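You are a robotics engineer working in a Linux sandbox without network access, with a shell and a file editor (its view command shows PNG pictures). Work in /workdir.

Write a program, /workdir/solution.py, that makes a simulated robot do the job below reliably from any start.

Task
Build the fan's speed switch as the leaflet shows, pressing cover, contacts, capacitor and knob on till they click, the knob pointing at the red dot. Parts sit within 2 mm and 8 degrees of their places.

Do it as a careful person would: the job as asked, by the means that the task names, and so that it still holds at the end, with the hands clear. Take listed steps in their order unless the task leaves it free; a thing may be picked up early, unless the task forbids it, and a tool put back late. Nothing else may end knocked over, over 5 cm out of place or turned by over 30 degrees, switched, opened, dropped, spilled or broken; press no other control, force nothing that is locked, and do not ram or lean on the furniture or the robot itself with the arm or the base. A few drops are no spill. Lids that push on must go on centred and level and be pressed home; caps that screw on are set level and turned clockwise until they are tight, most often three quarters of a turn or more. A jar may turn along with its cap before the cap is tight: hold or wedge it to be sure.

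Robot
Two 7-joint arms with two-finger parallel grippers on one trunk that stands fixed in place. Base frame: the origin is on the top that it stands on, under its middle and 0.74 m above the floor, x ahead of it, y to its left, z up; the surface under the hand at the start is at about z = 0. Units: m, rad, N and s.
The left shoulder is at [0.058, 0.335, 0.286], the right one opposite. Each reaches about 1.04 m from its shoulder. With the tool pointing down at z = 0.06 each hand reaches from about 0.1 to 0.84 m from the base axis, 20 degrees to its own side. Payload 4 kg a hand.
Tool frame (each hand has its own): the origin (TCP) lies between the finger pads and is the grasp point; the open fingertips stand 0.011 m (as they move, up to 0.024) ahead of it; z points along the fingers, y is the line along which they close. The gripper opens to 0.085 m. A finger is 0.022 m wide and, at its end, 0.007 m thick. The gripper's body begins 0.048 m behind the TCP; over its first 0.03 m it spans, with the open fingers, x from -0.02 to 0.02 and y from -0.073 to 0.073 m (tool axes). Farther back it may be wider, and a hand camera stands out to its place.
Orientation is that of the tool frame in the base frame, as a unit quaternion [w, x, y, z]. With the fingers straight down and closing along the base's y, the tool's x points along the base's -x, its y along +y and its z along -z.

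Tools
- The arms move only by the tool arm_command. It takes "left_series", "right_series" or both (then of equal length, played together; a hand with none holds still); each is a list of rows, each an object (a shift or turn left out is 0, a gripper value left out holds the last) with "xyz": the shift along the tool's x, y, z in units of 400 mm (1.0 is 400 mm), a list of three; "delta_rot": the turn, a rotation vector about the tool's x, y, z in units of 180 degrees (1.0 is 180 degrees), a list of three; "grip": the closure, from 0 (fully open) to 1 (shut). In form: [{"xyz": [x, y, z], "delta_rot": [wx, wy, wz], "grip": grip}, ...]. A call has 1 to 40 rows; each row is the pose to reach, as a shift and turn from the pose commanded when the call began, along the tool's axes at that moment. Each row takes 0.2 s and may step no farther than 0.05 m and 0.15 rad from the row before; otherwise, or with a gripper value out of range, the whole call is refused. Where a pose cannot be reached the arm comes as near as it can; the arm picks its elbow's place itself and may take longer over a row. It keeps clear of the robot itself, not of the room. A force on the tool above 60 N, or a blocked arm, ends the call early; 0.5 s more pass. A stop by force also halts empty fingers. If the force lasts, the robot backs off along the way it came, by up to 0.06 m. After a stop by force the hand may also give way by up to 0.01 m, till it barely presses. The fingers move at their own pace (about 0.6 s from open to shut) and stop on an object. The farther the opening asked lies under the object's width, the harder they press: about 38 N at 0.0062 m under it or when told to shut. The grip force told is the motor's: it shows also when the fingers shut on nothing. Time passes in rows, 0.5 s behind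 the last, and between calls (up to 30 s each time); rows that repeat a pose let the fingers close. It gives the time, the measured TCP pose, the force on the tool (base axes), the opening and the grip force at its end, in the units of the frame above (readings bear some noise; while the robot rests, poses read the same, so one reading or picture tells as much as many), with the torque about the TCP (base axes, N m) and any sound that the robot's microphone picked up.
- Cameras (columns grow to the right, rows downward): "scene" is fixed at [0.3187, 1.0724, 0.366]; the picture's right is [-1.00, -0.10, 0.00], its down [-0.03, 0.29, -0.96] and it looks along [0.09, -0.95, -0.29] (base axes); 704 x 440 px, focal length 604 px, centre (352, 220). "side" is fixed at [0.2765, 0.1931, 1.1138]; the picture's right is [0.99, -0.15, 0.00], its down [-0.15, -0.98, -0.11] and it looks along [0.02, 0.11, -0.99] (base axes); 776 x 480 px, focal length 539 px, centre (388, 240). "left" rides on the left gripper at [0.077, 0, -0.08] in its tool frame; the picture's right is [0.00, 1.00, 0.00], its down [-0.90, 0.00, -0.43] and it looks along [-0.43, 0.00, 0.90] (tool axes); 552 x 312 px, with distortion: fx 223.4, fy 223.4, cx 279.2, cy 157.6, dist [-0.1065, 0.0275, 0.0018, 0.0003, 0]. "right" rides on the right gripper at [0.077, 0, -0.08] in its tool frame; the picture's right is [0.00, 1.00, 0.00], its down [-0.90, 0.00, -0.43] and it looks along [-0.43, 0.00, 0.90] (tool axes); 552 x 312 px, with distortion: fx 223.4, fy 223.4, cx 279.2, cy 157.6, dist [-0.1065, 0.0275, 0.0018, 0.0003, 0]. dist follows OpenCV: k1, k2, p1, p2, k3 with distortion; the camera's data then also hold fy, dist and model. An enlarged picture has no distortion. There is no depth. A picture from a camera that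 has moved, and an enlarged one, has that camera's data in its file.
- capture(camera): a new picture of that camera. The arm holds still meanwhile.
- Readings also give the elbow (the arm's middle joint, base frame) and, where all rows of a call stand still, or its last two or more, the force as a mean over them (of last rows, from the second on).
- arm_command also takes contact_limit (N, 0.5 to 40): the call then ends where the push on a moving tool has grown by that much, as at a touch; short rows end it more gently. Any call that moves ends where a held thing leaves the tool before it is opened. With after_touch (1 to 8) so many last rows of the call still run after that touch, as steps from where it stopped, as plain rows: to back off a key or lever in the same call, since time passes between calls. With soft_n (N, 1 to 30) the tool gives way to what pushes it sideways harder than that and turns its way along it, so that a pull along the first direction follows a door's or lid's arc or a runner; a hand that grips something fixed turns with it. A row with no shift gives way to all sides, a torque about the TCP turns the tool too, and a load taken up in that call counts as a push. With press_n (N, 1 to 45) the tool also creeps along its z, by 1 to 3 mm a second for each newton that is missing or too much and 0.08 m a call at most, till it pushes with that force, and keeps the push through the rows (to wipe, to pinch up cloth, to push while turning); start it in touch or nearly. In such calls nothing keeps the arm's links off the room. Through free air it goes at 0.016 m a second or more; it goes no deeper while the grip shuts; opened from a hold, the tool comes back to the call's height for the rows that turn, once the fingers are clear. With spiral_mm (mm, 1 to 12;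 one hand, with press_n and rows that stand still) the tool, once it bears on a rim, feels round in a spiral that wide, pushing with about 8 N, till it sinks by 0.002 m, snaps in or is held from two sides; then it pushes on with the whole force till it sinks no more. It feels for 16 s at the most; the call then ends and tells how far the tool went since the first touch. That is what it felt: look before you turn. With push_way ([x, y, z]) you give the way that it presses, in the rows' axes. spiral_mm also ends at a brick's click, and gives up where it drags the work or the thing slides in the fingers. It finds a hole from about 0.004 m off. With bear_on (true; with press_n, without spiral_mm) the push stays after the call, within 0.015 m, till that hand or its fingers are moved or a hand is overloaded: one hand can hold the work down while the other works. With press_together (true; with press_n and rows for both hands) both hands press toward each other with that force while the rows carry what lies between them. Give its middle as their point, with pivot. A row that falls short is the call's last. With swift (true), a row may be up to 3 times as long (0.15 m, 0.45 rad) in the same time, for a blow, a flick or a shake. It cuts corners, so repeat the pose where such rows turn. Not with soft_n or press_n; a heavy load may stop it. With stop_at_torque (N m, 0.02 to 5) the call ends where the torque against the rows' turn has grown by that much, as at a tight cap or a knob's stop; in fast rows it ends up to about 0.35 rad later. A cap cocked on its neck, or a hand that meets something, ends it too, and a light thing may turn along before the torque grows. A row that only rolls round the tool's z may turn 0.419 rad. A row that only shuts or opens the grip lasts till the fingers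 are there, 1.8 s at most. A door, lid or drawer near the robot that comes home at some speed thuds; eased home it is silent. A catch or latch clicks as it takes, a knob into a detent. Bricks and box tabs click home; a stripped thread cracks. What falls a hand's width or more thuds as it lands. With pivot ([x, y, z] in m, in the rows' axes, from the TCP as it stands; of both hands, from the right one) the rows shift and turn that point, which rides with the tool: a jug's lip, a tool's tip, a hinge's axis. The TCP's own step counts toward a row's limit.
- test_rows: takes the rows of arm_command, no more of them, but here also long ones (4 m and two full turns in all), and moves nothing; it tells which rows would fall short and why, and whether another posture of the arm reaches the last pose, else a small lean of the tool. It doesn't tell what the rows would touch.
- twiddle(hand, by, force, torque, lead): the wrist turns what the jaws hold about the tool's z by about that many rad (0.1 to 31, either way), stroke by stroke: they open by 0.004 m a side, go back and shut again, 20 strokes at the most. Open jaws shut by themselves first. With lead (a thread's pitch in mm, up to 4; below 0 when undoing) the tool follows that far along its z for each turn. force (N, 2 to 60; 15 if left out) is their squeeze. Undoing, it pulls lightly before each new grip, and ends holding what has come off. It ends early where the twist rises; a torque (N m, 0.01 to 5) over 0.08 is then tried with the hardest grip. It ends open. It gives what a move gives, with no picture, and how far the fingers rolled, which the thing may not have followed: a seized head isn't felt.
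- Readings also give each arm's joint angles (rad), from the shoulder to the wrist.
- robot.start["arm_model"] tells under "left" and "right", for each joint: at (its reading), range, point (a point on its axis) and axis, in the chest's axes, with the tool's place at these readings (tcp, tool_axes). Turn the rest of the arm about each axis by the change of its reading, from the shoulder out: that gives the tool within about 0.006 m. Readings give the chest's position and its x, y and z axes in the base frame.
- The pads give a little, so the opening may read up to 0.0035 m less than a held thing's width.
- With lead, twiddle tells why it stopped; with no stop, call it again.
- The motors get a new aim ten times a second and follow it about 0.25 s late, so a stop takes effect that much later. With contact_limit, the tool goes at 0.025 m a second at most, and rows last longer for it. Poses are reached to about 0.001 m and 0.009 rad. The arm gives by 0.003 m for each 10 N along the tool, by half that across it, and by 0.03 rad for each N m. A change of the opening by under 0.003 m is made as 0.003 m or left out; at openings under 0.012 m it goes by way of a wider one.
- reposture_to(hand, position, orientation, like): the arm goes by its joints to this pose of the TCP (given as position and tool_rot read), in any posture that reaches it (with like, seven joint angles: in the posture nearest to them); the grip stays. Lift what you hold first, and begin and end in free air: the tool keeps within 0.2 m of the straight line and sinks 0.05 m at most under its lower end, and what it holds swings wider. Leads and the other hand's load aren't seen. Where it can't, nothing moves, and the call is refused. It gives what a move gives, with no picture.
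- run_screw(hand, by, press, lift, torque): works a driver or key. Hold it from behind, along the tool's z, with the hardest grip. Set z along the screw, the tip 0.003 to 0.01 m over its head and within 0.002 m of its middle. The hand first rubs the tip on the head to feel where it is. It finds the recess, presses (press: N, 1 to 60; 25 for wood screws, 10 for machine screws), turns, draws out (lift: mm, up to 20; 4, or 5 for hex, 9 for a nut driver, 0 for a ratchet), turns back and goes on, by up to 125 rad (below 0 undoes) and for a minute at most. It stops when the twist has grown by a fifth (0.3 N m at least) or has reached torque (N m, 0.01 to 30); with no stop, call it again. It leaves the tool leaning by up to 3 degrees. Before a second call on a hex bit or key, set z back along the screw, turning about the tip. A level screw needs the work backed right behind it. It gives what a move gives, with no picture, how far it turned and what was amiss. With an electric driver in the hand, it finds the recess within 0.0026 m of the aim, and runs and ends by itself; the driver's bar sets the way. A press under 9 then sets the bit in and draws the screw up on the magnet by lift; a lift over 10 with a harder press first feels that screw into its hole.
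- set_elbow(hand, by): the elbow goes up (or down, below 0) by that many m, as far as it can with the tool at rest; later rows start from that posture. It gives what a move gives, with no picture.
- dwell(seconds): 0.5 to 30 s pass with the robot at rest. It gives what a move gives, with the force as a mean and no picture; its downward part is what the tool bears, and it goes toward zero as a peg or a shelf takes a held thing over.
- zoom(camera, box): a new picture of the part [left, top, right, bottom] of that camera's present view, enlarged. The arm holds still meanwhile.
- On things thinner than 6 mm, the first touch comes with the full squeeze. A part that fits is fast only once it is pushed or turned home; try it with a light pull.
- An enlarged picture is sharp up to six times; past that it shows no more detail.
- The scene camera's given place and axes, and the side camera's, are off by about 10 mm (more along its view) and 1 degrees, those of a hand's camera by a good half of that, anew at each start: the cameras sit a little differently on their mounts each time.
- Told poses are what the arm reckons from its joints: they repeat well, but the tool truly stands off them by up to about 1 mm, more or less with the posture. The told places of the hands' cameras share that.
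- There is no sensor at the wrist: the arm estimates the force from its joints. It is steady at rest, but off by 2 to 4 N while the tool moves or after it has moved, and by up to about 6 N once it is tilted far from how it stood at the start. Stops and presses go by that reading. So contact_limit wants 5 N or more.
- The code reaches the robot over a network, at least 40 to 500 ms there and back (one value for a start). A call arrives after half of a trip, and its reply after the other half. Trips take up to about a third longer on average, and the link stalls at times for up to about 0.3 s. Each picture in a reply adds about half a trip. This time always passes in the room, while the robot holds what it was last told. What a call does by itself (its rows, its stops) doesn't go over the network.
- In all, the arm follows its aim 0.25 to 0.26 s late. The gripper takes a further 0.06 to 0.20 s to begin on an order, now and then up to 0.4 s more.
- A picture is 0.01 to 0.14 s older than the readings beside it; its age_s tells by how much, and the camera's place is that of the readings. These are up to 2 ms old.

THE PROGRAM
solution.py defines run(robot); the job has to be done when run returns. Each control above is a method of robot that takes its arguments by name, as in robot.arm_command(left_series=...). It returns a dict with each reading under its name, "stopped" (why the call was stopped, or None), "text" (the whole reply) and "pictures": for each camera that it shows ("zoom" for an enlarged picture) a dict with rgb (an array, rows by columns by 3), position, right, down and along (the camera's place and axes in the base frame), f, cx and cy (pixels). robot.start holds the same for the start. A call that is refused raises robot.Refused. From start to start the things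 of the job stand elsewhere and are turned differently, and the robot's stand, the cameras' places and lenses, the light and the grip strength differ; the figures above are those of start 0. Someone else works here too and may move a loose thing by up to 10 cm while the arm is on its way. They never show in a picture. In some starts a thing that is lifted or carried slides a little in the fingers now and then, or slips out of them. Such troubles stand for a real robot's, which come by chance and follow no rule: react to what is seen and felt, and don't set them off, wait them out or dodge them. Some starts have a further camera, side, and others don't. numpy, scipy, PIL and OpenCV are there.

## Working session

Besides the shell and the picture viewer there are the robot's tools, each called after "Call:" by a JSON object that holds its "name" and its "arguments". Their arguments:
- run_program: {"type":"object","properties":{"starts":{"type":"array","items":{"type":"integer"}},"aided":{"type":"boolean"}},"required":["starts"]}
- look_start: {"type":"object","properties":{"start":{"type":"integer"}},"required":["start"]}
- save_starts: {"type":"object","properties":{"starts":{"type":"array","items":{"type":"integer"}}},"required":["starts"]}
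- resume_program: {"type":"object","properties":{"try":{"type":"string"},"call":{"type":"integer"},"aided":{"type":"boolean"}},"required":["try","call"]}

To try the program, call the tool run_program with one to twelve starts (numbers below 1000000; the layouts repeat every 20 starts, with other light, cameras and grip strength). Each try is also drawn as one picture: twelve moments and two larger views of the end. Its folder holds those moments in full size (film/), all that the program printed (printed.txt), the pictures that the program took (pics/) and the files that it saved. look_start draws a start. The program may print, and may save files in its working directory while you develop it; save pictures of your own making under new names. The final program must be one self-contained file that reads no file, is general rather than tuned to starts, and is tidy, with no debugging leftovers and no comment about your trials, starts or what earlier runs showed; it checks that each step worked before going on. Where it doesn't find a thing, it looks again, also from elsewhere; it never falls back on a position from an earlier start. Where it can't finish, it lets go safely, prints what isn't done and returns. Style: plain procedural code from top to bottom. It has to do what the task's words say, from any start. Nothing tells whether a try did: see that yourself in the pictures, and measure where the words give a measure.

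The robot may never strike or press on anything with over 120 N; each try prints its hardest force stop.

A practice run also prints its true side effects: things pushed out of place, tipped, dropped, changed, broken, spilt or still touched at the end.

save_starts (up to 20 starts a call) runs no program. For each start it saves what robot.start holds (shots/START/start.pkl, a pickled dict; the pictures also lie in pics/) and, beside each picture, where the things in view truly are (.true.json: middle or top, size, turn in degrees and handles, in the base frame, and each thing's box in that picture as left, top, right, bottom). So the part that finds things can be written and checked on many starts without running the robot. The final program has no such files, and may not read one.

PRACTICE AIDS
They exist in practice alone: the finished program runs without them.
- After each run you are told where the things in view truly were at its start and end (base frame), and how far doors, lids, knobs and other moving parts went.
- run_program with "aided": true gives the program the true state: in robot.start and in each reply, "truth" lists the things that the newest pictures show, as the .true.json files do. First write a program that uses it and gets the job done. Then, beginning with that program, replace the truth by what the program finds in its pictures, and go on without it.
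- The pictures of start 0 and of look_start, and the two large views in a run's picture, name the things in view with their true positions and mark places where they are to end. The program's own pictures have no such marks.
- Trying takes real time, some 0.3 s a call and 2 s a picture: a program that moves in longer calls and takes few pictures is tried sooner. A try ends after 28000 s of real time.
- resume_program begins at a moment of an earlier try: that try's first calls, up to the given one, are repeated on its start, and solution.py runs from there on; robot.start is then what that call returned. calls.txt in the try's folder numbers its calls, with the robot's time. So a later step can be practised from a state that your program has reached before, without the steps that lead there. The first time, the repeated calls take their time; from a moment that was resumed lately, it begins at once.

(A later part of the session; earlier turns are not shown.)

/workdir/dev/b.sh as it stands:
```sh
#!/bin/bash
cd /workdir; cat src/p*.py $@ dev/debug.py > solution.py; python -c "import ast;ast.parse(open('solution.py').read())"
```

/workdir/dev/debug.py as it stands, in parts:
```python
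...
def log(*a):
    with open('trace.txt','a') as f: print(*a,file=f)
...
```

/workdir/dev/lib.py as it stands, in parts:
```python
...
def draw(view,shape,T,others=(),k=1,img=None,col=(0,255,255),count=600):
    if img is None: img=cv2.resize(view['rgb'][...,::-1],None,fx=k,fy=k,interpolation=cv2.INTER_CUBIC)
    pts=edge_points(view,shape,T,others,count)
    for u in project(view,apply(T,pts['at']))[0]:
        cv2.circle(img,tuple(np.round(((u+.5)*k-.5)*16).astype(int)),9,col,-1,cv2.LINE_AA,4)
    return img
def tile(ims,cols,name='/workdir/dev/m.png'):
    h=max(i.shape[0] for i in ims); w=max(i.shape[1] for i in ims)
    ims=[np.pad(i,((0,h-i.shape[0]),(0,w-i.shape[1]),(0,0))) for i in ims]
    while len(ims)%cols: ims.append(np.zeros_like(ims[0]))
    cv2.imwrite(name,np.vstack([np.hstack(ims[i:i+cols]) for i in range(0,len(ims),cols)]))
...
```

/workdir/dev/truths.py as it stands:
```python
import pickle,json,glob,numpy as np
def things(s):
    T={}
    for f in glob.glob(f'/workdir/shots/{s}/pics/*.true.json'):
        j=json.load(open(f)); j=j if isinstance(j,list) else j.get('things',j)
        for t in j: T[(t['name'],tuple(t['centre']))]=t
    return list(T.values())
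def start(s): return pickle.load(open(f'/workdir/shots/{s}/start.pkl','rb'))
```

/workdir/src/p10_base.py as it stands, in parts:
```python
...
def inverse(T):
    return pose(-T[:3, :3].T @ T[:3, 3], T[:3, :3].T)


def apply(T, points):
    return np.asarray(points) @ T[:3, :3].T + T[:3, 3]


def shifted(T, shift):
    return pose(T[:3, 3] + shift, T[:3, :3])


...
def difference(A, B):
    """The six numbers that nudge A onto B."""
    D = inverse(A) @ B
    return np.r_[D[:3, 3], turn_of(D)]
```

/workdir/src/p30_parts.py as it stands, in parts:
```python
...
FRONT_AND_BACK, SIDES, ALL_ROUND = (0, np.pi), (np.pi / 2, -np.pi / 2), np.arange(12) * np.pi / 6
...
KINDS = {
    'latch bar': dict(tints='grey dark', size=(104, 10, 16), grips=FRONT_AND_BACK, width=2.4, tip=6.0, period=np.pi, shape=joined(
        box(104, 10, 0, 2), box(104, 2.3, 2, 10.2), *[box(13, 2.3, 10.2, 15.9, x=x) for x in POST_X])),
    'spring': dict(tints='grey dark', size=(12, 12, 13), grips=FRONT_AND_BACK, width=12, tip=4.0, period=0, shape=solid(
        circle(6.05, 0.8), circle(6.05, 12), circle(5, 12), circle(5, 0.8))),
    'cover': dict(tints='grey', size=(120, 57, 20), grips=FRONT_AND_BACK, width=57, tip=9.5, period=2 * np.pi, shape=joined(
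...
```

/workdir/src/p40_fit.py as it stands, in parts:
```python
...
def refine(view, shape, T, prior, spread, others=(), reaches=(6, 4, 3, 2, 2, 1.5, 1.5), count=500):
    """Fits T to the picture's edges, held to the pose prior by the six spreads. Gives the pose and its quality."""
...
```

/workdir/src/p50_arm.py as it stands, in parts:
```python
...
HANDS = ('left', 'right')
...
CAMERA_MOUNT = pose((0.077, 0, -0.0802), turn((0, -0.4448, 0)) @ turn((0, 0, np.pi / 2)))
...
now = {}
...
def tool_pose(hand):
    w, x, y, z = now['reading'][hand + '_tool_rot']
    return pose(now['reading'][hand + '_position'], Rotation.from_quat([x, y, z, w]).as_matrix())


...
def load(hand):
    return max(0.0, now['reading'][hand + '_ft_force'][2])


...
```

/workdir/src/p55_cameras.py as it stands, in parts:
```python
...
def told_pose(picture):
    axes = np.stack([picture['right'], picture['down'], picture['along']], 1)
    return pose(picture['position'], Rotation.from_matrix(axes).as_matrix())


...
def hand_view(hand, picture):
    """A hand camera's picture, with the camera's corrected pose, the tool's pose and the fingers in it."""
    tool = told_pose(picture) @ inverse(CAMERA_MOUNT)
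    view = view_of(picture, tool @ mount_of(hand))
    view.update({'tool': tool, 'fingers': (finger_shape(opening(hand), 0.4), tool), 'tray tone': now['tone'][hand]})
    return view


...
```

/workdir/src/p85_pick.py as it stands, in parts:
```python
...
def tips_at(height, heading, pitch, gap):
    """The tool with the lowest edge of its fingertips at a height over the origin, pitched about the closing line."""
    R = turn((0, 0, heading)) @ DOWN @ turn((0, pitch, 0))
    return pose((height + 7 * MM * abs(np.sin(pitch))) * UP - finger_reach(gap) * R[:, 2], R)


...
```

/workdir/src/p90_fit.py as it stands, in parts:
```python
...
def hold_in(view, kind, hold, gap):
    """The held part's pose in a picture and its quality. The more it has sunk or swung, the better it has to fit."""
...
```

```bash
cd /workdir && cat dev/tr.sh dev/res.sh dev/show.py; grep -n "=====\|TROUBLE\|parts \|trays\|mount" runs/028_start441/trace.txt | cut -c1-330 | head -60
```

```text
#!/bin/bash
# tr.sh run [from] [to] : compact trace
f=$(ls -d /workdir/runs/$1*/ | head -1)trace.txt
if [ -n "$2" ]; then awk -v a="===== $2 " -v b="===== ${3:-$(($2+1))} " 'index($0,a)==1{p=1} index($0,b)==1{p=0} p' $f; else cat $f; fi | sed -E 's/ el \[[^]]*\] [0-9.]+ q7 [-0-9.]+//; s/ +/ /g; s/\[ /[/g; s/ \]/]/g; s/stopped in row ([0-9]+) \([a-z]+ hand\): the force on the tool changed by as much[^]]*/TOUCH row \1/; s/\{.contact_limit.: ([0-9]+)\}/cl\1/'
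#!/bin/bash
# res.sh rundir step : build for resume, print call
cd /workdir; dev/b.sh; echo "RESUME='/workdir/runs/$1/state$2.pkl'" >> solution.py; grep "===== $2 " runs/$1/trace.txt
exec(open('/workdir/dev/lib.py').read())
# show.py cols scale run:idx,idx ... [raw]
cols=int(sys.argv[1]); k=float(sys.argv[2]); raw='raw' in sys.argv; ims=[]
for a in sys.argv[3:]:
    if a=='raw': continue
    run,idx=a.split(':'); L=load(run)
    idx=[i for i,l in enumerate(L) if l['tag']==idx] if idx[0].isalpha() else eval('['+idx+']')
    for i in idx:
        l=L[i]; im=draw(l['view'],l['shape'],l['T'],l['others'],k=k) if l['shape'] is not None and not raw else cv2.resize(l['view']['rgb'][...,::-1],None,fx=k,fy=k,interpolation=cv2.INTER_AREA if k<1 else cv2.INTER_CUBIC)
        ims.append(label(im,f"{run}:{i} {l['tag']} {l['q']:.2f}"))
tile(ims,cols)
44:  mount right 4 rms 0.28 [ 3.4 -3.3 -1.4  1.6 13.4  4.7] foot [233.  -88.1   0. ] -100.32
47:  trays [[0.23, 0.158], [0.24, -0.327]] bench -99 -> -89
50:===== 0 latch bar t 88.3 call 54
53:  parts [('red key', [219.0, 133.6, 3.5], 92, 0.82), ('blue key', [217.4, 177.5, 3.5], 92, 0.81), ('spring', [153.7, 219.3, 3.5], 0, 0.78), ('yellow key', [220.7, 89.6, 3.5], 92, 0.78), ('spring', [158.7, 87.1, 3.5], 0, 0.72), ('latch bar', [289.9, 158.2, 3.5], 92, 0.67), ('white key', [215.7, 221.6, 3.5], 92, 0.64), ('spring
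79:===== 1 spring t 124.9 call 83
85:!!! TROUBLE sight_part the spring is not where it was
89:  parts [('blue key', [218.0, 177.9, 3.5], 92, 0.85), ('red key', [219.6, 134.2, 3.4], 92, 0.83), ('white key', [216.2, 221.9, 3.5], 93, 0.81), ('spring', [172.2, 189.2, 3.5], 0, 0.75), ('spring', [155.9, 175.6, 3.5], 0, 0.74), ('spring', [157.6, 131.8, 3.5], 0, 0.73), ('spring', [159.4, 88.3, 3.5], 0, 0.7)] 2.7s
110:===== 2 spring t 165.7 call 112
131:===== 3 spring t 189.5 call 128
151:===== 4 spring t 212.2 call 143
171:===== 5 red key t 234.9 call 158
192:===== 6 white key t 258.5 call 174
213:===== 7 yellow key t 281.8 call 190
216:  parts [('cover', [299.8, -324.1, 3.4], -90, 0.88), ('contact', [167.9, -381.3, 3.5], 89, 0.77), ('capacitor', [223.6, -280.8, 3.5], 90, 0.77), ('contact', [167.1, -269.1, 3.5], 91, 0.74), ('contact', [167.5, -325.2, 3.5], 89, 0.73), ('knob', [224.2, -368.1, 3.5], -89, 0.62)] 1.9s
221:  parts [('blue key', [217.5, 177.6, 3.5], 92, 0.84), ('yellow key', [220.8, 89.6, 3.5], 92, 0.78)] 0.7s
244:===== 8 blue key t 324.3 call 224
265:===== 9 cover t 346.8 call 240
285:  mount left 4 rms 0.33 [-3.4  3.  -0.6 -6.2 -3.   1.4] foot [234.3 -89.3   0. ] -101.12
314:===== 10 contact t 424.4 call 289
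322:!!! TROUBLE choose no arm can reach to take the contact to its place
329:!!! TROUBLE choose no arm can reach to take the contact to its place
336:!!! TROUBLE choose no arm can reach to take the contact to its place
343:!!! TROUBLE choose no arm can reach to take the contact to its place
350:!!! TROUBLE choose no arm can reach to take the contact to its place
357:!!! TROUBLE choose no arm can reach to take the contact to its place
364:!!! TROUBLE choose no arm can reach to take the contact to its place
365:!!! TROUBLE do_step the contact could not be found or fitted
```

```bash
cd /workdir && awk '/===== 12/,0' runs/028_start441/trace.txt | cut -c1-260 | head -40; grep -n "send r" runs/028_start441/trace.txt | tail -5 | cut -c1-250
```

```text
261:    send r lift_clear 4   to [ 181.6 -118.1  100. ] err [ 0.7 -0.4  0.2] F [-0.8, -1.3, -1.3] op 0.0308 el [ 0.09  -0.223  0.692] 0.03 q7 0.583  t 346.8
266:    send r park 6   to [ 299.2 -226.7  123.7] err [0.8 0.1 0.5] F [-1.0, 1.3, -0.9] op 0.0308 el [ 0.125 -0.253  0.694] 0.04 q7 0.646  t 349.2
267:    send r park 6   to [ 408.2 -355.6  149.9] err [ 0.3 -0.1  0.5] F [0.9, -0.1, 1.1] op 0.0308 el [ 0.202 -0.254  0.675] 0.09 q7 0.747  t 351.2
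269:    send r park 6   to [ 282.3 -470.   175.2] err [-0.6  0.6 -0.1] F [-0.3, 0.6, -0.2] op 0.0308 el [ 0.108 -0.326  0.704] 0.03 q7 0.504  t 354.4
270:    send r park 6   to [ 157.8 -581.7  200. ] err [0.5 0.1 0.3] F [0.1, 1.0, -0.2] op 0.0308 el [ 0.091 -0.343  0.705] 0.02 q7 0.461  t 356.2
```

```bash
cd /workdir && sed -n 314,323p runs/028_start441/trace.txt | cut -c1-300; cat dev/t_geo.py | head -40; python - <<'E'
import pickle,numpy as np
s=pickle.load(open('/workdir/runs/028_start441/state10.pkl','rb'))
print(s['bench'],s['base'],s['reading'])
E
```

```text
===== 10 contact t 424.4 call 289
    send l lift_clear 3   to [197.4 -79.2 100. ] err [0.1 0.4 0.3] F [0.4, 1.5, -1.1] op 0.0473 el [0.183 0.137 0.639] 0.05 q7 0.298  t 425.7
  unreachable left choose [([168, -381, 38], 179, [-0.0, 0.0]), ([247, -79, 59], 169, [0.0, 0.0])] row 14, 15, 18, 19, 20 (row 14: the arm would meet the other arm; short by 0.01 m and 0.035 rad; 
  unreachable left choose [([165, -381, 39], 179, [-0.0, -0.11]), ([245, -78, 59], 169, [-0.02, -0.11])] row 13, 14, 15, 16, 17, 18, 19, 20, 21 (row 13: the arm would meet the other arm; short by 0.027 
  unreachable left choose [([163, -381, 39], 179, [-0.0, -0.22]), ([242, -78, 60], 169, [-0.04, -0.22])] row 12, 13, 14, 15, 16, 17, 18, 19, 20, 21, 22 (row 12: the arm would meet the other arm; short b
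  unreachable left choose [([160, -381, 39], 179, [-0.0, -0.33]), ([239, -77, 60], 169, [-0.06, -0.32])] row 11, 12, 13, 14, 15, 16, 17, 18, 19, 20, 21, 22, 23 (row 11: the arm would meet the other arm;
  unreachable left choose [([157, -381, 39], 179, [-0.0, -0.44]), ([237, -77, 59], 169, [-0.08, -0.43])] row 10, 11, 12, 13, 14, 15, 16, 17, 18, 19, 20, 21, 22, 23, 24 (row 10: the arm would meet the ot
  unreachable left choose [([155, -381, 38], 179, [-0.01, -0.55]), ([235, -76, 59], 169, [-0.11, -0.54])] row 10, 11, 12, 13, 14, 15, 16, 17, 18, 19, 20, 21, 22, 23, 24, 25, 26 (row 10: the arm would mee
!!! TROUBLE choose no arm can reach to take the contact to its place
  unreachable left choose [([168, -381, 38], 179, [-0.0, 0.0]), ([247, -79, 59], 169, [0.0, 0.0])] row 14, 15, 18, 19, 20 (row 14: the arm would meet the other arm; short by 0.01 m and 0.035 rad; 
exec(open('/workdir/dev/lib.py').read())
for s in range(20):
    ts=[t for k in (s,s+100,s+220,s+340) for t in things(k)]
    if s in (0,19): print({t['name'] for t in ts})
    f=[t for t in ts if 'foot' in t['name']][0]
    P=true_parts(s); bar=[T for k,T in P if k=='latch bar']; cov=[T for k,T in P if k=='cover']
    lf=[t for t in ts if 'leaf' in t['name']]
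    if not bar or not cov: print(s,'?'); continue
    yaw=np.radians(lf[0]['yaw']) if lf else yaw_of(bar[0])
    if np.cos(yaw-np.radians(f['yaw']))<0: yaw+=np.pi
    B=upright(*((bar[0]+cov[0])/2)[:2,3],0,yaw); I=inverse(B)
    print(s,round(np.degrees(wrap(yaw))),B[:2,3],'bar',apply(I,bar[0][:3,3])[:2],'foot',apply(I,f['centre'])[:2],'leaf',apply(I,lf[0]['centre']) if lf else None, 'bases',apply(I,(.06,.33,0))[:2],apply(I,(.06,-.33,0))[:2])
[[ 0.02157984  0.99976713  0.          0.21494373]
 [-0.99976713  0.02157984  0.         -0.08457059]
 [ 0.          0.          1.          0.        ]
 [ 0.          0.          0.          1.        ]] {'left': array([0.06, 0.33]), 'right': array([ 0.06, -0.33])} {'stopped': 'stopped in row 4 (left hand): the held thing left the tool; the commanded pose is now the measured one', 'text': "time: 424.4\nleft_position: [0.1974, -0.0792, 0.0841]\nleft_tool_rot: [-0.002, -0.636, 0.772, 0.0]\nleft_ft_force: [0.6, 0.0, -0.7]\nleft_moment: [-0.09, -0.06, 0.11]\nleft_opening: 0.0473\nleft_finger_force: 0.0\nleft_joint angles: [1.04, 0.609, -0.293, 1.862, 0.253, 0.703, 0.288]\nleft_elbow: [0.186, 0.126, 0.6319]\nright_position: [0.1583, -0.5816, 0.2003]\nright_tool_rot: [0.003, 0.909, -0.417, 0.002]\nright_ft_force: [0.0, 0.7, -0.2]\nright_moment: [-0.05, -0.1, 0.04]\nright_opening: 0.0308\nright_finger_force: 0.0\nright_joint angles: [-0.106, 0.063, 1.171, 2.218, -0.072, 0.894, 0.461]\nright_elbow: [0.0909, -0.3428, 0.7049]\nleft joints allow a turn about the tool's z of: [3.491, -4.363]\nchest position: [0.0001, -0.0, 0.2859]\nchest axes: [[1.0, 0.0, 0.0], [0.0, 1.0, 0.0], [0.0, 0.0, 1.0]]\nstopped in row 4 (left hand): the held thing left the tool; the commanded pose is now the measured one", 'time': 424.4, 'left_position': [0.1974, -0.0792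, 0.0841], 'left_tool_rot': [-0.002, -0.636, 0.772, 0.0], 'left_ft_force': [0.6, 0.0, -0.7], 'left_moment': [-0.09, -0.06, 0.11], 'left_opening': 0.0473, 'left_finger_force': 0.0, 'left_joint angles': [1.04, 0.609, -0.293, 1.862, 0.253, 0.703, 0.288], 'left_elbow': [0.186, 0.126, 0.6319], 'right_position': [0.1583, -0.5816, 0.2003], 'right_tool_rot': [0.003, 0.909, -0.417, 0.002], 'right_ft_force': [0.0, 0.7, -0.2], 'right_moment': [-0.05, -0.1, 0.04], 'right_opening': 0.0308, 'right_finger_force': 0.0, 'right_joint angles': [-0.106, 0.063, 1.171, 2.218, -0.072, 0.894, 0.461], 'right_elbow': [0.0909, -0.3428, 0.7049], "left joints allow a turn about the tool's z of": [3.491, -4.363], 'chest position': [0.0001, -0.0, 0.2859], 'chest axes': [[1.0, 0.0, 0.0], [0.0, 1.0, 0.0], [0.0, 0.0, 1.0]], 'stopped in row 4 (left hand)': 'the held thing left the tool; the commanded pose is now the measured one'}
```

View /workdir/shots/1/pics/000_scene.png

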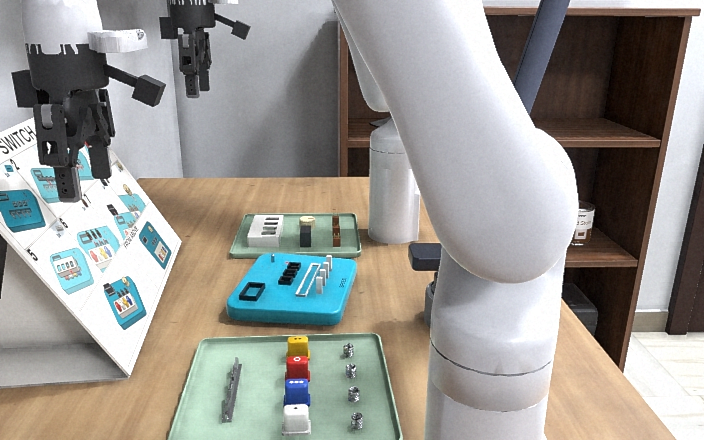

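```bash
cd /workdir && grep -n -B14 -A12 "not to be made out" runs/028_start459/trace.txt | sed -E 's/ el \[[^]]*\] [0-9.]+ q7 [-0-9.]+//; s/ +/ /g' | cut -c1-260; cat runs/028_start459/calls.txt | sed -n 1,3p
```

```text
311- out [ 0.5 -1.4 -0.3 -4.8 -1.4 5.6] True True
312- send l let_go 2 gap 0.0151 to [200.7 133.5 57.9] err [0. 0. 0.] F [0.9, 1.8, 0.4] op 0.0149 t 517.1
313- send l lift_clear 6 to [200.7 133.5 100. ] err [ 0. 0.3 -0.1] F [1.1, 1.7, -1.0] op 0.0149 t 519.3
314-===== 11 contact t 519.3 call 279
315- choose pick_up left cost 3.2 gap 24 lean [-0. 0.] rolls [1.4 0.85] 0.5s
316- send l pick_up 13 gap 0.0240 to [ 170.5 -180.3 100. ] err [-0.2 -0.9 -0.1] F [1.2, 2.1, 0.3] op 0.0238 t 523.5
317- locate#78 sight_part contact q 0.80 d [ 0.2 -1.4 0.1 0. 0.1 -18.5] 0.1s
318- send l pick_up 16 {'contact_limit': 10} to [ 169.1 -180.6 38.1] err [-0.3 -0.3 0.2] F [0.8, 1.2, 1.0] op 0.0238 t 528.4
319- locate#79 sight_part contact q 0.71 d [-0. -0.5 0.3 0.1 0. -0.3] 0.1s
320- send l pick_up 2 gap 0.0000 to [ 169.1 -180.6 38.1] err [-0.2 -0.1 0.3] F [0.7, 0.0, 0.9] op 0.0119 t 531.0
321- send l hover 8 to [ 175.3 -116.3 109.4] err [-0.1 0.5 -0. ] F [0.1, -0.8, -0.5] op 0.0119 t 533.5
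322- send l hover 8 to [197. 108.3 109.4] err [-0.5 0.5 -0.1] F [1.0, -0.4, 0.4] op 0.0119 t 536.1
323- locate#80 sight_foot FITTINGS q 0.85 d [-0. 0.7 0. 0.1 -0.1 -0.2] 0.1s
324- send l hover 11 {'contact_limit': 10} to [197.7 108.2 70. ] err [ 0.4 -0.6 -0.5] F [1.0, 1.8, 0.2] op 0.0119 t 540.0
325:!!! TROUBLE sight_held the contact is not to be made out in the fingers
326- hold [0. 0. 0.] [0. 0. 0.]
327- send l lift_clear 5 to [197.7 108.2 109.4] err [ 0.1 0. -0. ] F [0.9, 0.1, -0.8] op 0.0119 t 542.6
328- send l put_back 12 to [ 168.8 -180.6 109.5] err [-0.3 0.2 0.6] F [0.5, 0.8, -0.6] op 0.0119 t 546.1
329- send l put_back 18 {'contact_limit': 8} to [ 168.8 -180.6 38.3] err [ 0.1 -0.5 0.1] F [0.7, 0.3, 1.4] op 0.0119 t 550.6
330- send l let_go 2 gap 0.0199 to [ 168.8 -180.6 38.3] err [ 0.3 -0.5 0.1] F [0.7, 0.2, 1.3] op 0.0195 t 552.2
331- send l lift_clear 8 to [ 168.8 -180.6 100. ] err [ 0.4 -0.4 0.4] F [1.0, 0.4, -2.0] op 0.0195 t 554.7
332- send l go_over 4 gap 0.0850 to [ 198.8 -180.6 170. ] err [ 0.1 -0.4 0.4] F [1.0, 0.3, -1.2] op 0.0851 t 557.1
333- mosaic#81 [ 168.8 -180.6 38.3]
334- parts [('contact', [168.7, -180.1, 3.5], 91, 0.83), ('capacitor', [223.2, -78.4, 3.4], 91, 0.82), ('knob', [225.6, -166.8, 3.6], -88, 0.8), ('contact', [166.6, -67.8, 3.5], 92, 0.8)] 1.1s
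335- odd truth []
336- choose pick_up left cost 3.2 gap 24 lean [-0. -0.] rolls [1.39 0.85] 1.8s
337- send l pick_up 4 gap 0.0240 to [ 168.7 -180.1 100. ] err [0.4 0.4 0. ] F [0.9, 1.8, -0.3] op 0.0241 t 564.8
1 2.1 s arm_command
2 4.3 s arm_command
3 5.6 s set_elbow
```

```bash
cd /workdir && ls runs/028_start459/pics | sed -n '1,3p'; sed -n 279,292p runs/028_start459/calls.txt; ls runs/028_start459/pics | grep -n "^28[0-9]\|^29[0-9]" | head -20; ls runs/028_start459/pics | wc -l
```

```text
000_left.json
000_left.png
000_right.json
279 519.3 s arm_command
280 519.8 s test_rows
281 523.5 s arm_command
282 524.0 s zoom
283 528.4 s arm_command
284 528.9 s zoom
285 531.0 s arm_command
286 533.5 s arm_command
287 536.1 s arm_command
288 536.5 s zoom
289 540.0 s arm_command
290 540.4 s zoom
291 542.6 s arm_command
292 546.1 s arm_command
169:281_zoom.json
170:281_zoom.png
171:283_zoom.json
172:283_zoom.png
173:289_zoom.json
174:289_zoom.png
175:291_zoom.json
176:291_zoom.png
177:292_zoom.json
178:292_zoom.png
179:296_zoom.json
180:296_zoom.png
181:299_zoom.json
182:299_zoom.png
290
```

```bash
cd /workdir && ls -t runs/028_start459/pics | head -0; python - <<'E'
import glob,json,cv2,numpy as np
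fs=sorted(glob.glob('/workdir/runs/028_start459/pics/*_zoom.json'))
for f in fs:
    j=json.load(open(f)); p=np.array(j['position'])
    if abs(p[2]-0.15)<0.004 and abs(p[1]-0.108)<0.05: print(f,p,j.get('time'))
E
```

```text
/workdir/runs/028_start459/pics/318_zoom.json [0.2797 0.1216 0.149 ] None
/workdir/runs/028_start459/pics/319_zoom.json [0.2797 0.1216 0.149 ] None
/workdir/runs/028_start459/pics/335_zoom.json [0.2749 0.0949 0.1496] None
/workdir/runs/028_start459/pics/360_zoom.json [0.2745 0.0955 0.1489] None
/workdir/runs/028_start459/pics/361_zoom.json [0.2745 0.0955 0.1489] None
/workdir/runs/028_start459/pics/385_zoom.json [0.2705 0.0696 0.1497] None
/workdir/runs/028_start459/pics/386_zoom.json [0.2705 0.0695 0.1497] None
/workdir/runs/028_start459/pics/409_zoom.json [0.2322 0.093  0.1529] None
/workdir/runs/028_start459/pics/410_zoom.json [0.2322 0.093  0.153 ] None
```

```bash
cd /workdir && python - <<'E'
import cv2,numpy as np
ims=[cv2.imread(f'runs/028_start459/pics/{n}_zoom.png') for n in (318,335,360,385)]
cv2.imwrite('dev/m.png',np.vstack([np.hstack(ims[:2]),np.hstack(ims[2:])]))
E
```

```text
(no output)
```

View /workdir/dev/m.png

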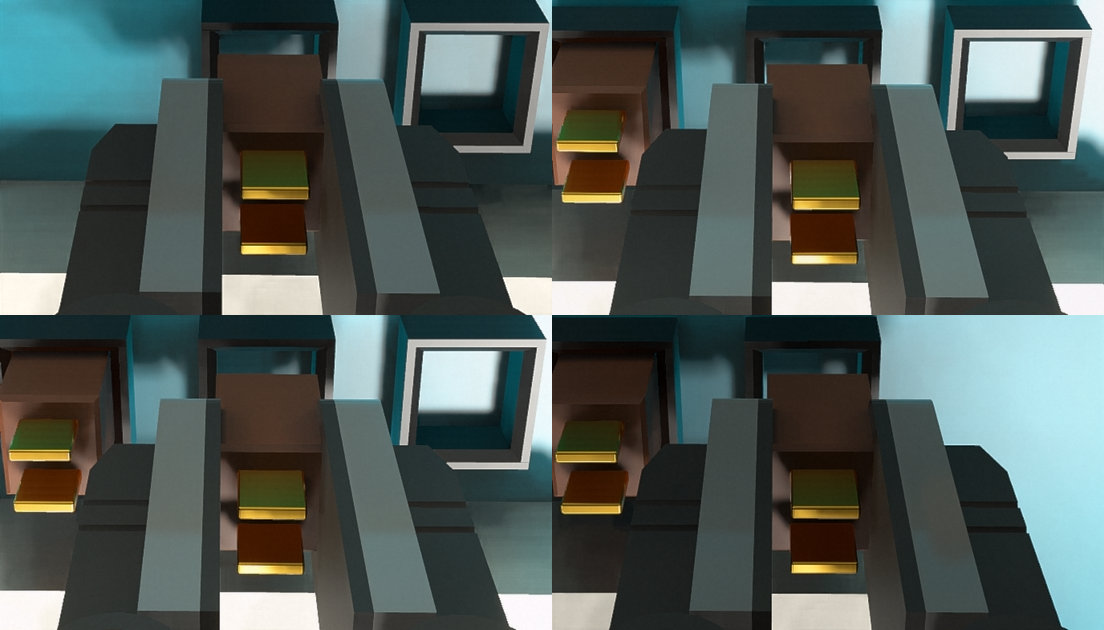

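```bash
cd /workdir/dev && cat > t_h459.py <<'E'
from lib import *
import json
now.update(pickle.load(open('/workdir/runs/028_start459/state11.pkl','rb')))
ims=[]
for n in (318,335,360,385):
    j=json.load(open(f'/workdir/runs/028_start459/pics/{n}_zoom.json')); j['rgb']=cv2.imread(f'/workdir/runs/028_start459/pics/{n}_zoom.png')[...,::-1].copy()
    now['reading']['left_opening']=0.0119
    v=hand_view('left',j)
    hold=inverse(tips_at(0.010,np.pi/2,0,0.012))
    T,q=hold_in(v,'contact',hold,0.0119)
    G=v['tool']@hold
    T0,q0=refine(v,KINDS['contact']['shape'],G,G,(5e-4,5e-4,5e-5,.02,.02,.02),[v['fingers']])
    print(n,q,difference(G,T)*1e3,q0,difference(G,T0)*1e3)
    ims.append(draw(v,KINDS['contact']['shape'],T,[v['fingers']]))
tile(ims,2)
E
python t_h459.py
```

```text
318 0.5192361043357816 [-0.138  0.732  0.001  0.395  6.096  3.276] 0.4542052339866093 [ -0.091  -0.065  -0.003 -27.116   3.316   1.582]
335 0.38302910380954813 [  0.106   0.889   0.099  -0.026 -11.484  -2.647] 0.29821385629082886 [  0.28   -0.355  -0.003   0.541 -14.124  14.571]
360 0.5590608563606155 [-0.15   0.66   0.179  0.406  7.518 -4.198] 0.5184972465477925 [ -0.149   0.345   0.002 -14.377   7.307  -4.068]
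385 0.4971213580143177 [-0.002  0.689  0.001  0.083 -5.955 -4.284] 0.46047343305229643 [  0.032   0.246   0.001 -12.534  -7.427  -3.959]
```

View /workdir/dev/m.png

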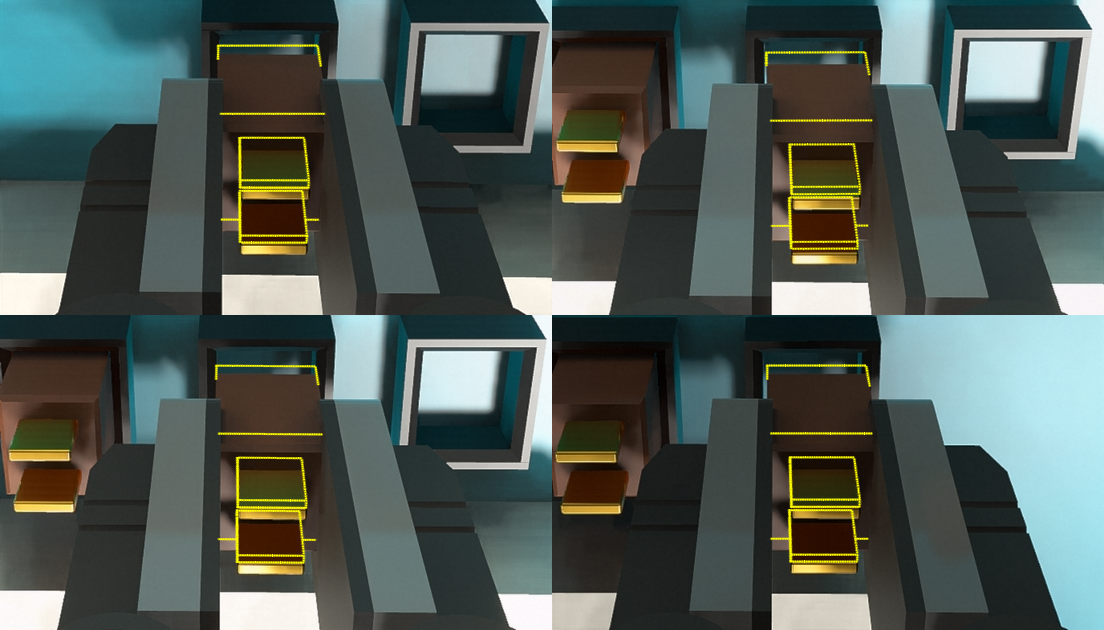

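```bash
cd /workdir/dev && cat > t_h459.py <<'E'
from lib import *
import json
now.update(pickle.load(open('/workdir/runs/028_start459/state11.pkl','rb')))
ims=[]; L=load('028_start459')
for i,n in ((79,335),):
    j=json.load(open(f'/workdir/runs/028_start459/pics/{n}_zoom.json')); j['rgb']=cv2.imread(f'/workdir/runs/028_start459/pics/{n}_zoom.png')[...,::-1].copy()
    now['reading']['left_opening']=0.0119
    v=hand_view('left',j)
    l=L[i]
    for h in SIDES:
        hold=inverse(tips_at(0.010,h,0,0.012))
        if (inverse(l['view']['tool'])@l['T'])[0,:3]@hold[0,:3]>0: break
    off=(inverse(l['view']['tool'])@l['T']-hold)[:3,3]; print('off',off*1e3,'mount',difference(CAMERA_MOUNT,now['mount']['left'])*1e3)
    hold=shifted(hold,off*(1,0,1))
    T,q=hold_in(v,'contact',hold,0.0119)
    G=v['tool']@hold
    print(n,q,difference(G,T)*1e3)
    ims+=[draw(L[i-1]['view'],l['shape'],L[i-1]['T'],l['others']),draw(l['view'],l['shape'],l['T'],l['others']),draw(v,KINDS['contact']['shape'],G,[v['fingers']]),draw(v,KINDS['contact']['shape'],T,[v['fingers']])]
tile(ims,2)
E
python t_h459.py; grep -n "mount" ../runs/028_start459/trace.txt
```

```text
off [-1.505  0.142 -0.719] mount [ -4.916   8.73    5.567   4.294 -11.879   1.652]
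335 0.7559655829795185 [ 0.128 -0.474  0.289  7.998  1.869  3.553]
37:  mount left 4 rms 0.25 [ -4.9   8.7   5.6   4.3 -11.9   1.7] foot [188.6 122.9   0. ] -99.52
62:  mount right 4 rms 0.20 [ 2.3 -6.1 -5.5 -3.6  2.9  4.2] foot [189.  123.4   0. ] -98.98
```

View /workdir/dev/m.png

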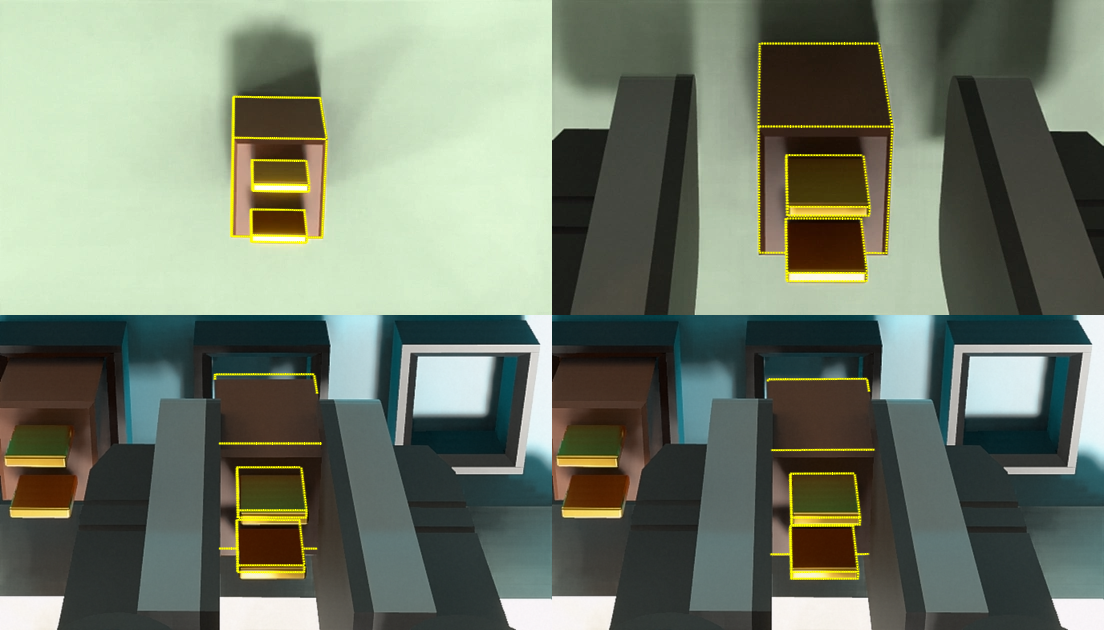

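```bash
cd /workdir/dev && cat > t_mount.py <<'E'
from lib import *
import os
for s in sorted(int(x) for x in os.listdir('/workdir/shots') if x.isdigit())[::3]+[438,446]:
    st=start(s); now['reading']=st; out=[]
    for h in HANDS:
        M=inverse(tool_pose(h))@told_pose(st['pictures'][h]); out.append(difference(CAMERA_MOUNT,M)*1e3)
    p=st['pictures']['left']
    print(s,np.round(out[0],1),np.round(out[1],1),p['f'],p['rgb'].shape)
E
python t_mount.py; cat ../runs/028_start459/pics/000_left.json; grep -v '^ *[-0-9]' ../runs/028_start459/pics/335_zoom.json | head -30
```

```text
0 [-0.5 -0.1 -0.2 -0.2  0.2 -0.9] [ 0.2  0.2 -0.4  0.6 -0.6 -2.1] 223.4 (312, 552, 3)
3 [-0.2 -0.6 -0.1  0.1 -1.2  1. ] [ 0.2  0.5 -0.5  0.7 -0.8  1.2] 223.4 (312, 552, 3)
6 [-0.2  0.4  0.3  0.3  1.5  1.6] [ 0.2  0.1 -0.6  0.1  1.7  0.8] 223.4 (312, 552, 3)
9 [ 0.2  0.6  0.5 -1.3  0.   0.6] [-0.1  0.6 -0.6  0.2 -0.3 -0.6] 223.4 (312, 552, 3)
12 [-0.2 -0.4 -0.1  1.4 -2.  -0.6] [ 0.1  0.7 -0.2  0.7 -1.9 -0.3] 223.4 (312, 552, 3)
15 [-0.5  0.3  0.1  2.8  0.5  0.2] [ 0.2  0.  -0.5  0.8 -0.1  1.1] 223.4 (312, 552, 3)
18 [ 0.   0.5  0.6 -1.2  0.4  0.7] [-0.1  0.4 -0.5  0.8 -0.9  1.2] 223.4 (312, 552, 3)
101 [ 0.1  0.3  0.1  0.7 -0.4 -0.4] [ 0.2  0.1 -0.3 -0.2 -0.7  0.3] 223.4 (312, 552, 3)
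104 [ 0.2  0.8 -0.2  1.6  1.   0. ] [ 0.1  0.3 -0.5  1.9  1.3 -0.1] 223.4 (312, 552, 3)
107 [-0.1 -0.7 -0.2  0.4 -1.6  0.3] [ 0.   0.7 -0.5  1.8 -2.  -0.4] 223.4 (312, 552, 3)
110 [-0.3 -0.   0.2  0.1  0.5  0.3] [ 0.2  0.2 -0.4 -0.6 -0.2  1.2] 223.4 (312, 552, 3)
113 [ 0.1  0.6  0.2 -0.6  1.6 -0.6] [-0.1  0.1 -1.   1.2  2.9  0.1] 223.4 (312, 552, 3)
116 [ 0.4  0.1  0.   1.5  0.9 -0.2] [-0.1  0.4 -0.4  1.2  0.7  1.2] 223.4 (312, 552, 3)
119 [ 0.3 -0.3 -0.3 -0.1  1.7  0.1] [-0.1  0.6 -0.6  0.6  1.8 -0.5] 223.4 (312, 552, 3)
224 [-1.1 -0.1 -0.3 -0.6  1.6  0.3] [ 0.2  0.2 -0.7 -1.6  0.5 -0.9] 223.4 (312, 552, 3)
233 [-0.5  0.4  0.2  2.7  0.3 -0.1] [ 0.2  0.2 -0.6  2.1  1.8 -0.6] 223.4 (312, 552, 3)
238 [-0.6  0.4  0.2 -1.7 -0.4 -1.7] [ 0.2  0.3 -0.5 -2.3 -0.3 -0.3] 223.4 (312, 552, 3)
342 [-0.5  0.3  0.3  0.2  0.9 -0.4] [ 0.2  0.7 -0.5  1.4  0.1 -1.1] 223.4 (312, 552, 3)
349 [ 0.6  0.1 -0.1 -0.7  1.8  0.6] [ 0.1  0.5 -0.8 -0.9  1.5 -0.1] 223.4 (312, 552, 3)
357 [-0.1  0.4  0.5 -1.2  0.8 -0. ] [-0.2  0.1 -0.3 -1.1 -0.1 -2.3] 223.4 (312, 552, 3)
438 [ 0.3  0.6  0.4  0.1  1.3 -0.3] [-0.   0.  -0.5  0.1  0.7  1.2] 223.4 (312, 552, 3)
438 [ 0.3  0.6  0.4  0.1  1.3 -0.3] [-0.   0.  -0.5  0.1  0.7  1.2] 223.4 (312, 552, 3)
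446 [-0.4  0.4 -0.1 -0.2 -0.5 -1.9] [ 0.1  0.4 -0.7 -0.4  0.4 -2.6] 223.4 (312, 552, 3)
{"position": [0.1302, 0.3132, 0.4251], "right": [0.0022, 1.0, -0.0007], "down": [0.901, -0.0016, 0.434], "along": [0.434, -0.0016, -0.901], "f": 223.4, "cx": 279.2, "cy": 157.6, "fy": 223.4, "dist": [-0.1065, 0.0275, 0.0018, 0.0003, 0], "model": "radial", "age_s": 0.109}{"position": [0.2749, 0.0949, 0.1496], "right": [-0.168, -0.9858, -0.0011], "down": [-0.8913, 0.1514, 0.4274], "along": [-0.4211, 0.0727, -0.9041], "f": 1056.0, "cx": 211.3, "cy": -1.1, "age_s": 0.119}
```

```bash
cd /workdir/dev && cat > t_disc.py <<'E'
from lib import *
import re
for run in sys.argv[1:]:
    L=pickle.load(open(f'/workdir/runs/{run}/log.pkl','rb')); last=None; D={'l':[],'r':[]}
    for ln in open(f'/workdir/runs/{run}/trace.txt'):
        m=re.match(r'\s+send (\w) .* to \[(.*?)\] err \[(.*?)\]',ln)
        if m: last=(m[1],np.array(m[2].split(),float)+np.array(m[3].split(),float))
        if 'set_elbow' in ln or 'reposture' in ln: last=None
        m=re.match(r'\s+locate#(\d+) (\w+)',ln)
        if m and last:
            T=L[int(m[1])]['view']['tool']; d=T[:3,3]*1e3-last[1]
            D[last[0]].append(np.r_[d,T[:3,:3].T@d])
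            if len(sys.argv)==2: print(m[1],m[2],last[0],last[1],np.round(d,1),np.round(T[:3,:3].T@d,1))
    for h in D:
        if D[h]: print(run,h,len(D[h]),'mean',np.mean(D[h],0).round(2),'sd',np.std(D[h],0).round(2))
E
python t_disc.py 028_start459 | awk 'NR<30 || (NR>70 && NR<95)'; python t_disc.py 028_start44{0,1,2,3,5,8} 028_start45{4,8,9}
```

```text
0 search_foot l [169.7 129.6 170.7] [-1.4  0.4 -0.6] [1.4 0.4 0.6]
1 calibrate l [179.9 130.9 139.9] [-2.1  0.5 -0.6] [2.1 0.4 0.6]
2 calibrate l [179.2 130.8 140.2] [-0.4 -1.2 -0.9] [1.3 0.2 0.9]
3 calibrate l [179.6 131.3 140.3] [ 1.5  0.  -0.8] [ 1.4 -0.4  0.8]
4 calibrate l [179.4 130.8 139.7] [ 0.3  2.1 -0.8] [ 2.  -0.5  0.8]
7 calibrate r [194.6 119.  140.4] [0.4 0.2 0.6] [-0.5  0.  -0.6]
8 calibrate r [194.7 119.3 140.3] [ 0.3 -0.1  0.2] [-0.2  0.2 -0.2]
9 calibrate r [194.5 119.  140. ] [ 0.1 -0.   0.2] [ 0.   0.1 -0.2]
11 sight_part r [318.2 359.8 100.5] [ 0.  -0.2  0.2] [-0.2  0.  -0.2]
12 sight_part r [319.2 360.7  34.8] [-0.3  0.3  0.5] [ 0.4 -0.3 -0.4]
13 sight_foot r [167.9 124.1 106. ] [0.2 0.5 0.5] [ 0.6  0.1 -0.4]
14 sight_foot r [168.1 125.4  63.8] [0.  0.2 0.5] [ 0.3  0.  -0.5]
15 sight_foot r [137.8 126.7 100.6] [0.3 0.  0.3] [-0.3  0.1 -0.3]
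16 sits_right r [137.8 126.7 100.6] [ 0.3 -0.1  0.2] [-0.3 -0.1 -0.2]
17 sits_right r [137.8 126.7 100.6] [ 0.3 -0.1  0.2] [-0.3 -0.1 -0.2]
18 sight_part r [185.1 383.5  99.8] [ 0.4 -0.6  0.9] [-0.5  0.4 -1. ]
19 sight_part r [185.9 381.7  32.1] [ 0.1 -0.1  1. ] [-0.   0.1 -1. ]
20 sight_foot r [150.7 166.  102.8] [0.1 0.4 0.5] [ 0.5  0.  -0.5]
21 sight_foot r [150.  166.5  83.6] [0.4 0.1 0.5] [ 0.3  0.3 -0.5]
22 sits_right r [150.1 166.6 100.2] [-0.1 -0.1  0.2] [-0.1 -0.1 -0.2]
23 sits_right r [150.1 166.6 100.2] [-0.1 -0.1  0.2] [-0.1 -0.1 -0.2]
24 sight_part r [186.2 425.  100.4] [0.  0.1 0.6] [ 0.2  0.  -0.6]
25 sight_part r [185.2 423.8  32.9] [-0.2  0.   0.9] [ 0.2 -0.2 -0.9]
26 sight_foot r [145.8 138.8 104.1] [ 0.1 -0.1  0.2] [ 0.   0.1 -0.3]
27 sight_foot r [145.7 139.   83.6] [-0.  -0.3  0.4] [-0.2  0.  -0.4]
28 sits_right r [145.4 138.3 100. ] [0.1 0.3 0.6] [ 0.4  0.1 -0.5]
29 sits_right r [145.4 138.3 100. ] [0.1 0.3 0.6] [ 0.4  0.1 -0.5]
30 sight_part r [185.2 342.   99.8] [ 0.5 -0.   0.8] [-0.   0.5 -0.8]
31 sight_part r [185.6 340.5  31.9] [ 0.2 -0.1  0.9] [-0.1  0.2 -0.9]
74 sight_part l [ 168.5 -123.9  100.2] [ 1.5  0.5 -0.4] [ 1.5 -0.4  0.4]
75 sight_part l [ 167.3 -125.1   38.5] [ 1.   0.7 -0.9] [ 1.  -0.7  0.9]
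76 sight_foot l [201.4 133.5 109.8] [ 1.7  0.3 -1.2] [ 1.6 -0.6  1.2]
77 sight_foot l [202.5 133.8  69.9] [ 1.   0.2 -0.9] [ 1.  -0.4  0.9]
78 sight_part l [ 170.3 -181.2   99.9] [ 1.3  0.8 -0.7] [ 1.4 -0.8  0.7]
79 sight_part l [ 168.8 -180.9   38.3] [ 1.3  0.4 -0.6] [ 1.3 -0.4  0.6]
80 sight_foot l [196.5 108.8 109.3] [ 1.7 -0.3 -0.9] [1.7 0.1 0.9]
82 sight_part l [ 169.1 -179.7  100. ] [ 1.4  0.5 -0.6] [ 1.4 -0.4  0.6]
83 sight_part l [ 168.2 -180.8   38.3] [ 1.4  0.8 -0.7] [ 1.5 -0.7  0.7]
84 sight_foot l [197.5 108.3 108.8] [ 1.7  0.1 -1. ] [ 1.7 -0.4  1. ]
85 sight_foot l [197.1 108.2  69.8] [ 1.5  0.2 -1.1] [ 1.4 -0.4  1.1]
86 sits_right l [197.  108.9  99.8] [ 1.4  0.2 -0.9] [ 1.3 -0.5  0.9]
87 sits_right l [197.  108.9  99.8] [ 1.4  0.2 -0.9] [ 1.3 -0.5  0.9]
88 sight_foot l [197.5 108.  100.7] [ 1.4  0.4 -0.8] [ 1.3 -0.6  0.8]
89 sight_part l [166.1 -68.5  99.1] [ 1.4  0.9 -0.6] [ 1.4 -0.8  0.6]
90 sight_part l [165.1 -68.8  38.2] [ 1.2  0.6 -0.8] [ 1.2 -0.6  0.8]
91 sight_foot l [193.1  83.  109.3] [ 1.3 -0.1 -0.8] [ 1.3 -0.1  0.8]
92 sight_foot l [193.3  82.   69.9] [ 1.4  0.1 -0.6] [ 1.4 -0.3  0.6]
93 sits_right l [192.4  82.2 100.2] [ 1.   0.5 -1.3] [ 0.9 -0.6  1.3]
94 sits_right l [192.4  82.2 100.2] [ 1.   0.5 -1.3] [ 0.9 -0.6  1.3]
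95 sight_foot l [192.3  82.3 100.1] [ 1.5  0.4 -1.2] [ 1.4 -0.6  1.1]
96 sight_part l [223.7 -78.6 100.6] [ 0. -1. -1.] [ 1. -0.  1.]
97 sight_part l [222.5 -78.7  41.1] [-0.2 -1.2 -0.6] [1.2 0.2 0.6]
98 sight_foot l [245.5 169.7 111.7] [-0.2 -1.5 -1.3] [ 1.6 -0.   1.3]
028_start440 l 120 mean [-0.49  0.28  0.04 -0.34 -0.35 -0.04] sd [0.23 0.24 0.22 0.26 0.35 0.22]
028_start441 l 9 mean [ 0.37 -0.51  0.31  0.41 -0.44 -0.31] sd [0.16 0.22 0.12 0.25 0.22 0.12]
028_start441 r 60 mean [ 0.05  0.1   0.77  0.1   0.06 -0.77] sd [0.16 0.2  0.16 0.18 0.18 0.16]
028_start442 l 118 mean [ 0.42 -0.43  0.06  0.28  0.2  -0.07] sd [0.25 0.18 0.17 0.42 0.4  0.17]
028_start443 l 121 mean [-0.57  0.22 -0.05 -0.37 -0.23  0.05] sd [0.16 0.16 0.17 0.2  0.44 0.17]
028_start445 l 141 mean [-0.59 -0.14 -0.08 -0.47  0.04  0.08] sd [0.2  0.15 0.21 0.31 0.34 0.21]
028_start448 l 114 mean [-0.37 -0.74  0.   -0.23  0.65 -0.  ] sd [0.29 0.17 0.16 0.46 0.33 0.16]
028_start454 l 21 mean [ 0.35  0.56  0.06  0.07 -0.41 -0.04] sd [0.19 0.21 0.15 0.45 0.39 0.16]
028_start454 r 99 mean [-0.05 -0.07  0.58 -0.06 -0.02 -0.58] sd [0.16 0.17 0.22 0.19 0.16 0.21]
028_start458 r 117 mean [ 0.02 -0.25  0.77 -0.08  0.08 -0.77] sd [0.19 0.17 0.21 0.28 0.19 0.21]
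028_start459 l 68 mean [ 0.24 -0.58 -1.    1.31 -0.07  0.99] sd [0.87 0.84 0.23 0.24 0.36 0.23]
028_start459 r 58 mean [ 0.11  0.    0.46  0.03  0.08 -0.45] sd [0.19 0.21 0.24 0.25 0.18 0.24]
```

```bash
cd /workdir/dev && cat > t_disc2.py <<'E'
from lib import *
import re
A=[];B=[];R=[]
for run in sys.argv[1:]:
    L=pickle.load(open(f'/workdir/runs/{run}/log.pkl','rb')); last=None; prev=None
    for ln in open(f'/workdir/runs/{run}/trace.txt'):
        m=re.match(r'\s+send (\w) .* to \[(.*?)\] err \[(.*?)\]',ln)
        if m: last=(m[1],np.array(m[2].split(),float)+np.array(m[3].split(),float))
        if 'set_elbow' in ln or 'reposture' in ln: last=None
        if '=====' in ln: prev=None
        m=re.match(r'\s+locate#(\d+) sight_foot',ln)
        if m and last:
            l=L[int(m[1])]; T=l['view']['tool']; d=T[:3,3]*1e3-last[1]
            p=apply(l['T'],inverse(l['guess'])[:3,:3]@(T[:3,3]-l['guess'][:3,3])*(1,1,0)) if prev is None else None
            if prev is None: loc=apply(inverse(l['T']),T[:3,3]*(1,1,0)+(0,0,0.024))
            cur=(apply(l['T'],loc)*1e3,d,T)
            if prev is not None and np.linalg.norm(prev[2][:2,3]-T[:2,3])<0.004 and l['q']>0.6:
                A.append(cur[0]-prev[0]); B.append(cur[0]-cur[1]-prev[0]+prev[1]); R.append(cur[1]-prev[1])
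            prev=cur
print(len(A),'camera',np.std(A,0),'reading',np.std(B,0),'diff',np.std(R,0))
E
python t_disc2.py 028_start44{0,1,2,3,5,8} 028_start45{4,8,9}; python - <<'E'
import json,numpy as np,glob
for d in sorted(glob.glob('/workdir/runs/02[458]_*')):
    pass
E
grep -h -A0 "^ *out" ../runs/028_start4*/trace.txt | head -0; cd ..; cat runs/028_start459/printed.txt | head; python - <<'E'
import pickle
s=pickle.load(open('/workdir/runs/028_start459/state0.pkl','rb')); print(s['lens']['left']['f'],s['lens']['left']['position'],s['lens']['left']['along'])
E
```

```text
168 camera [0.191 0.221 0.144] reading [0.3   0.246 0.288] diff [0.303 0.276 0.298]
Trying again: the contact is not to be made out in the fingers.
The speed switch is built.
223.4 [0.1302 0.3132 0.4251] [ 0.434  -0.0016 -0.901 ]
```

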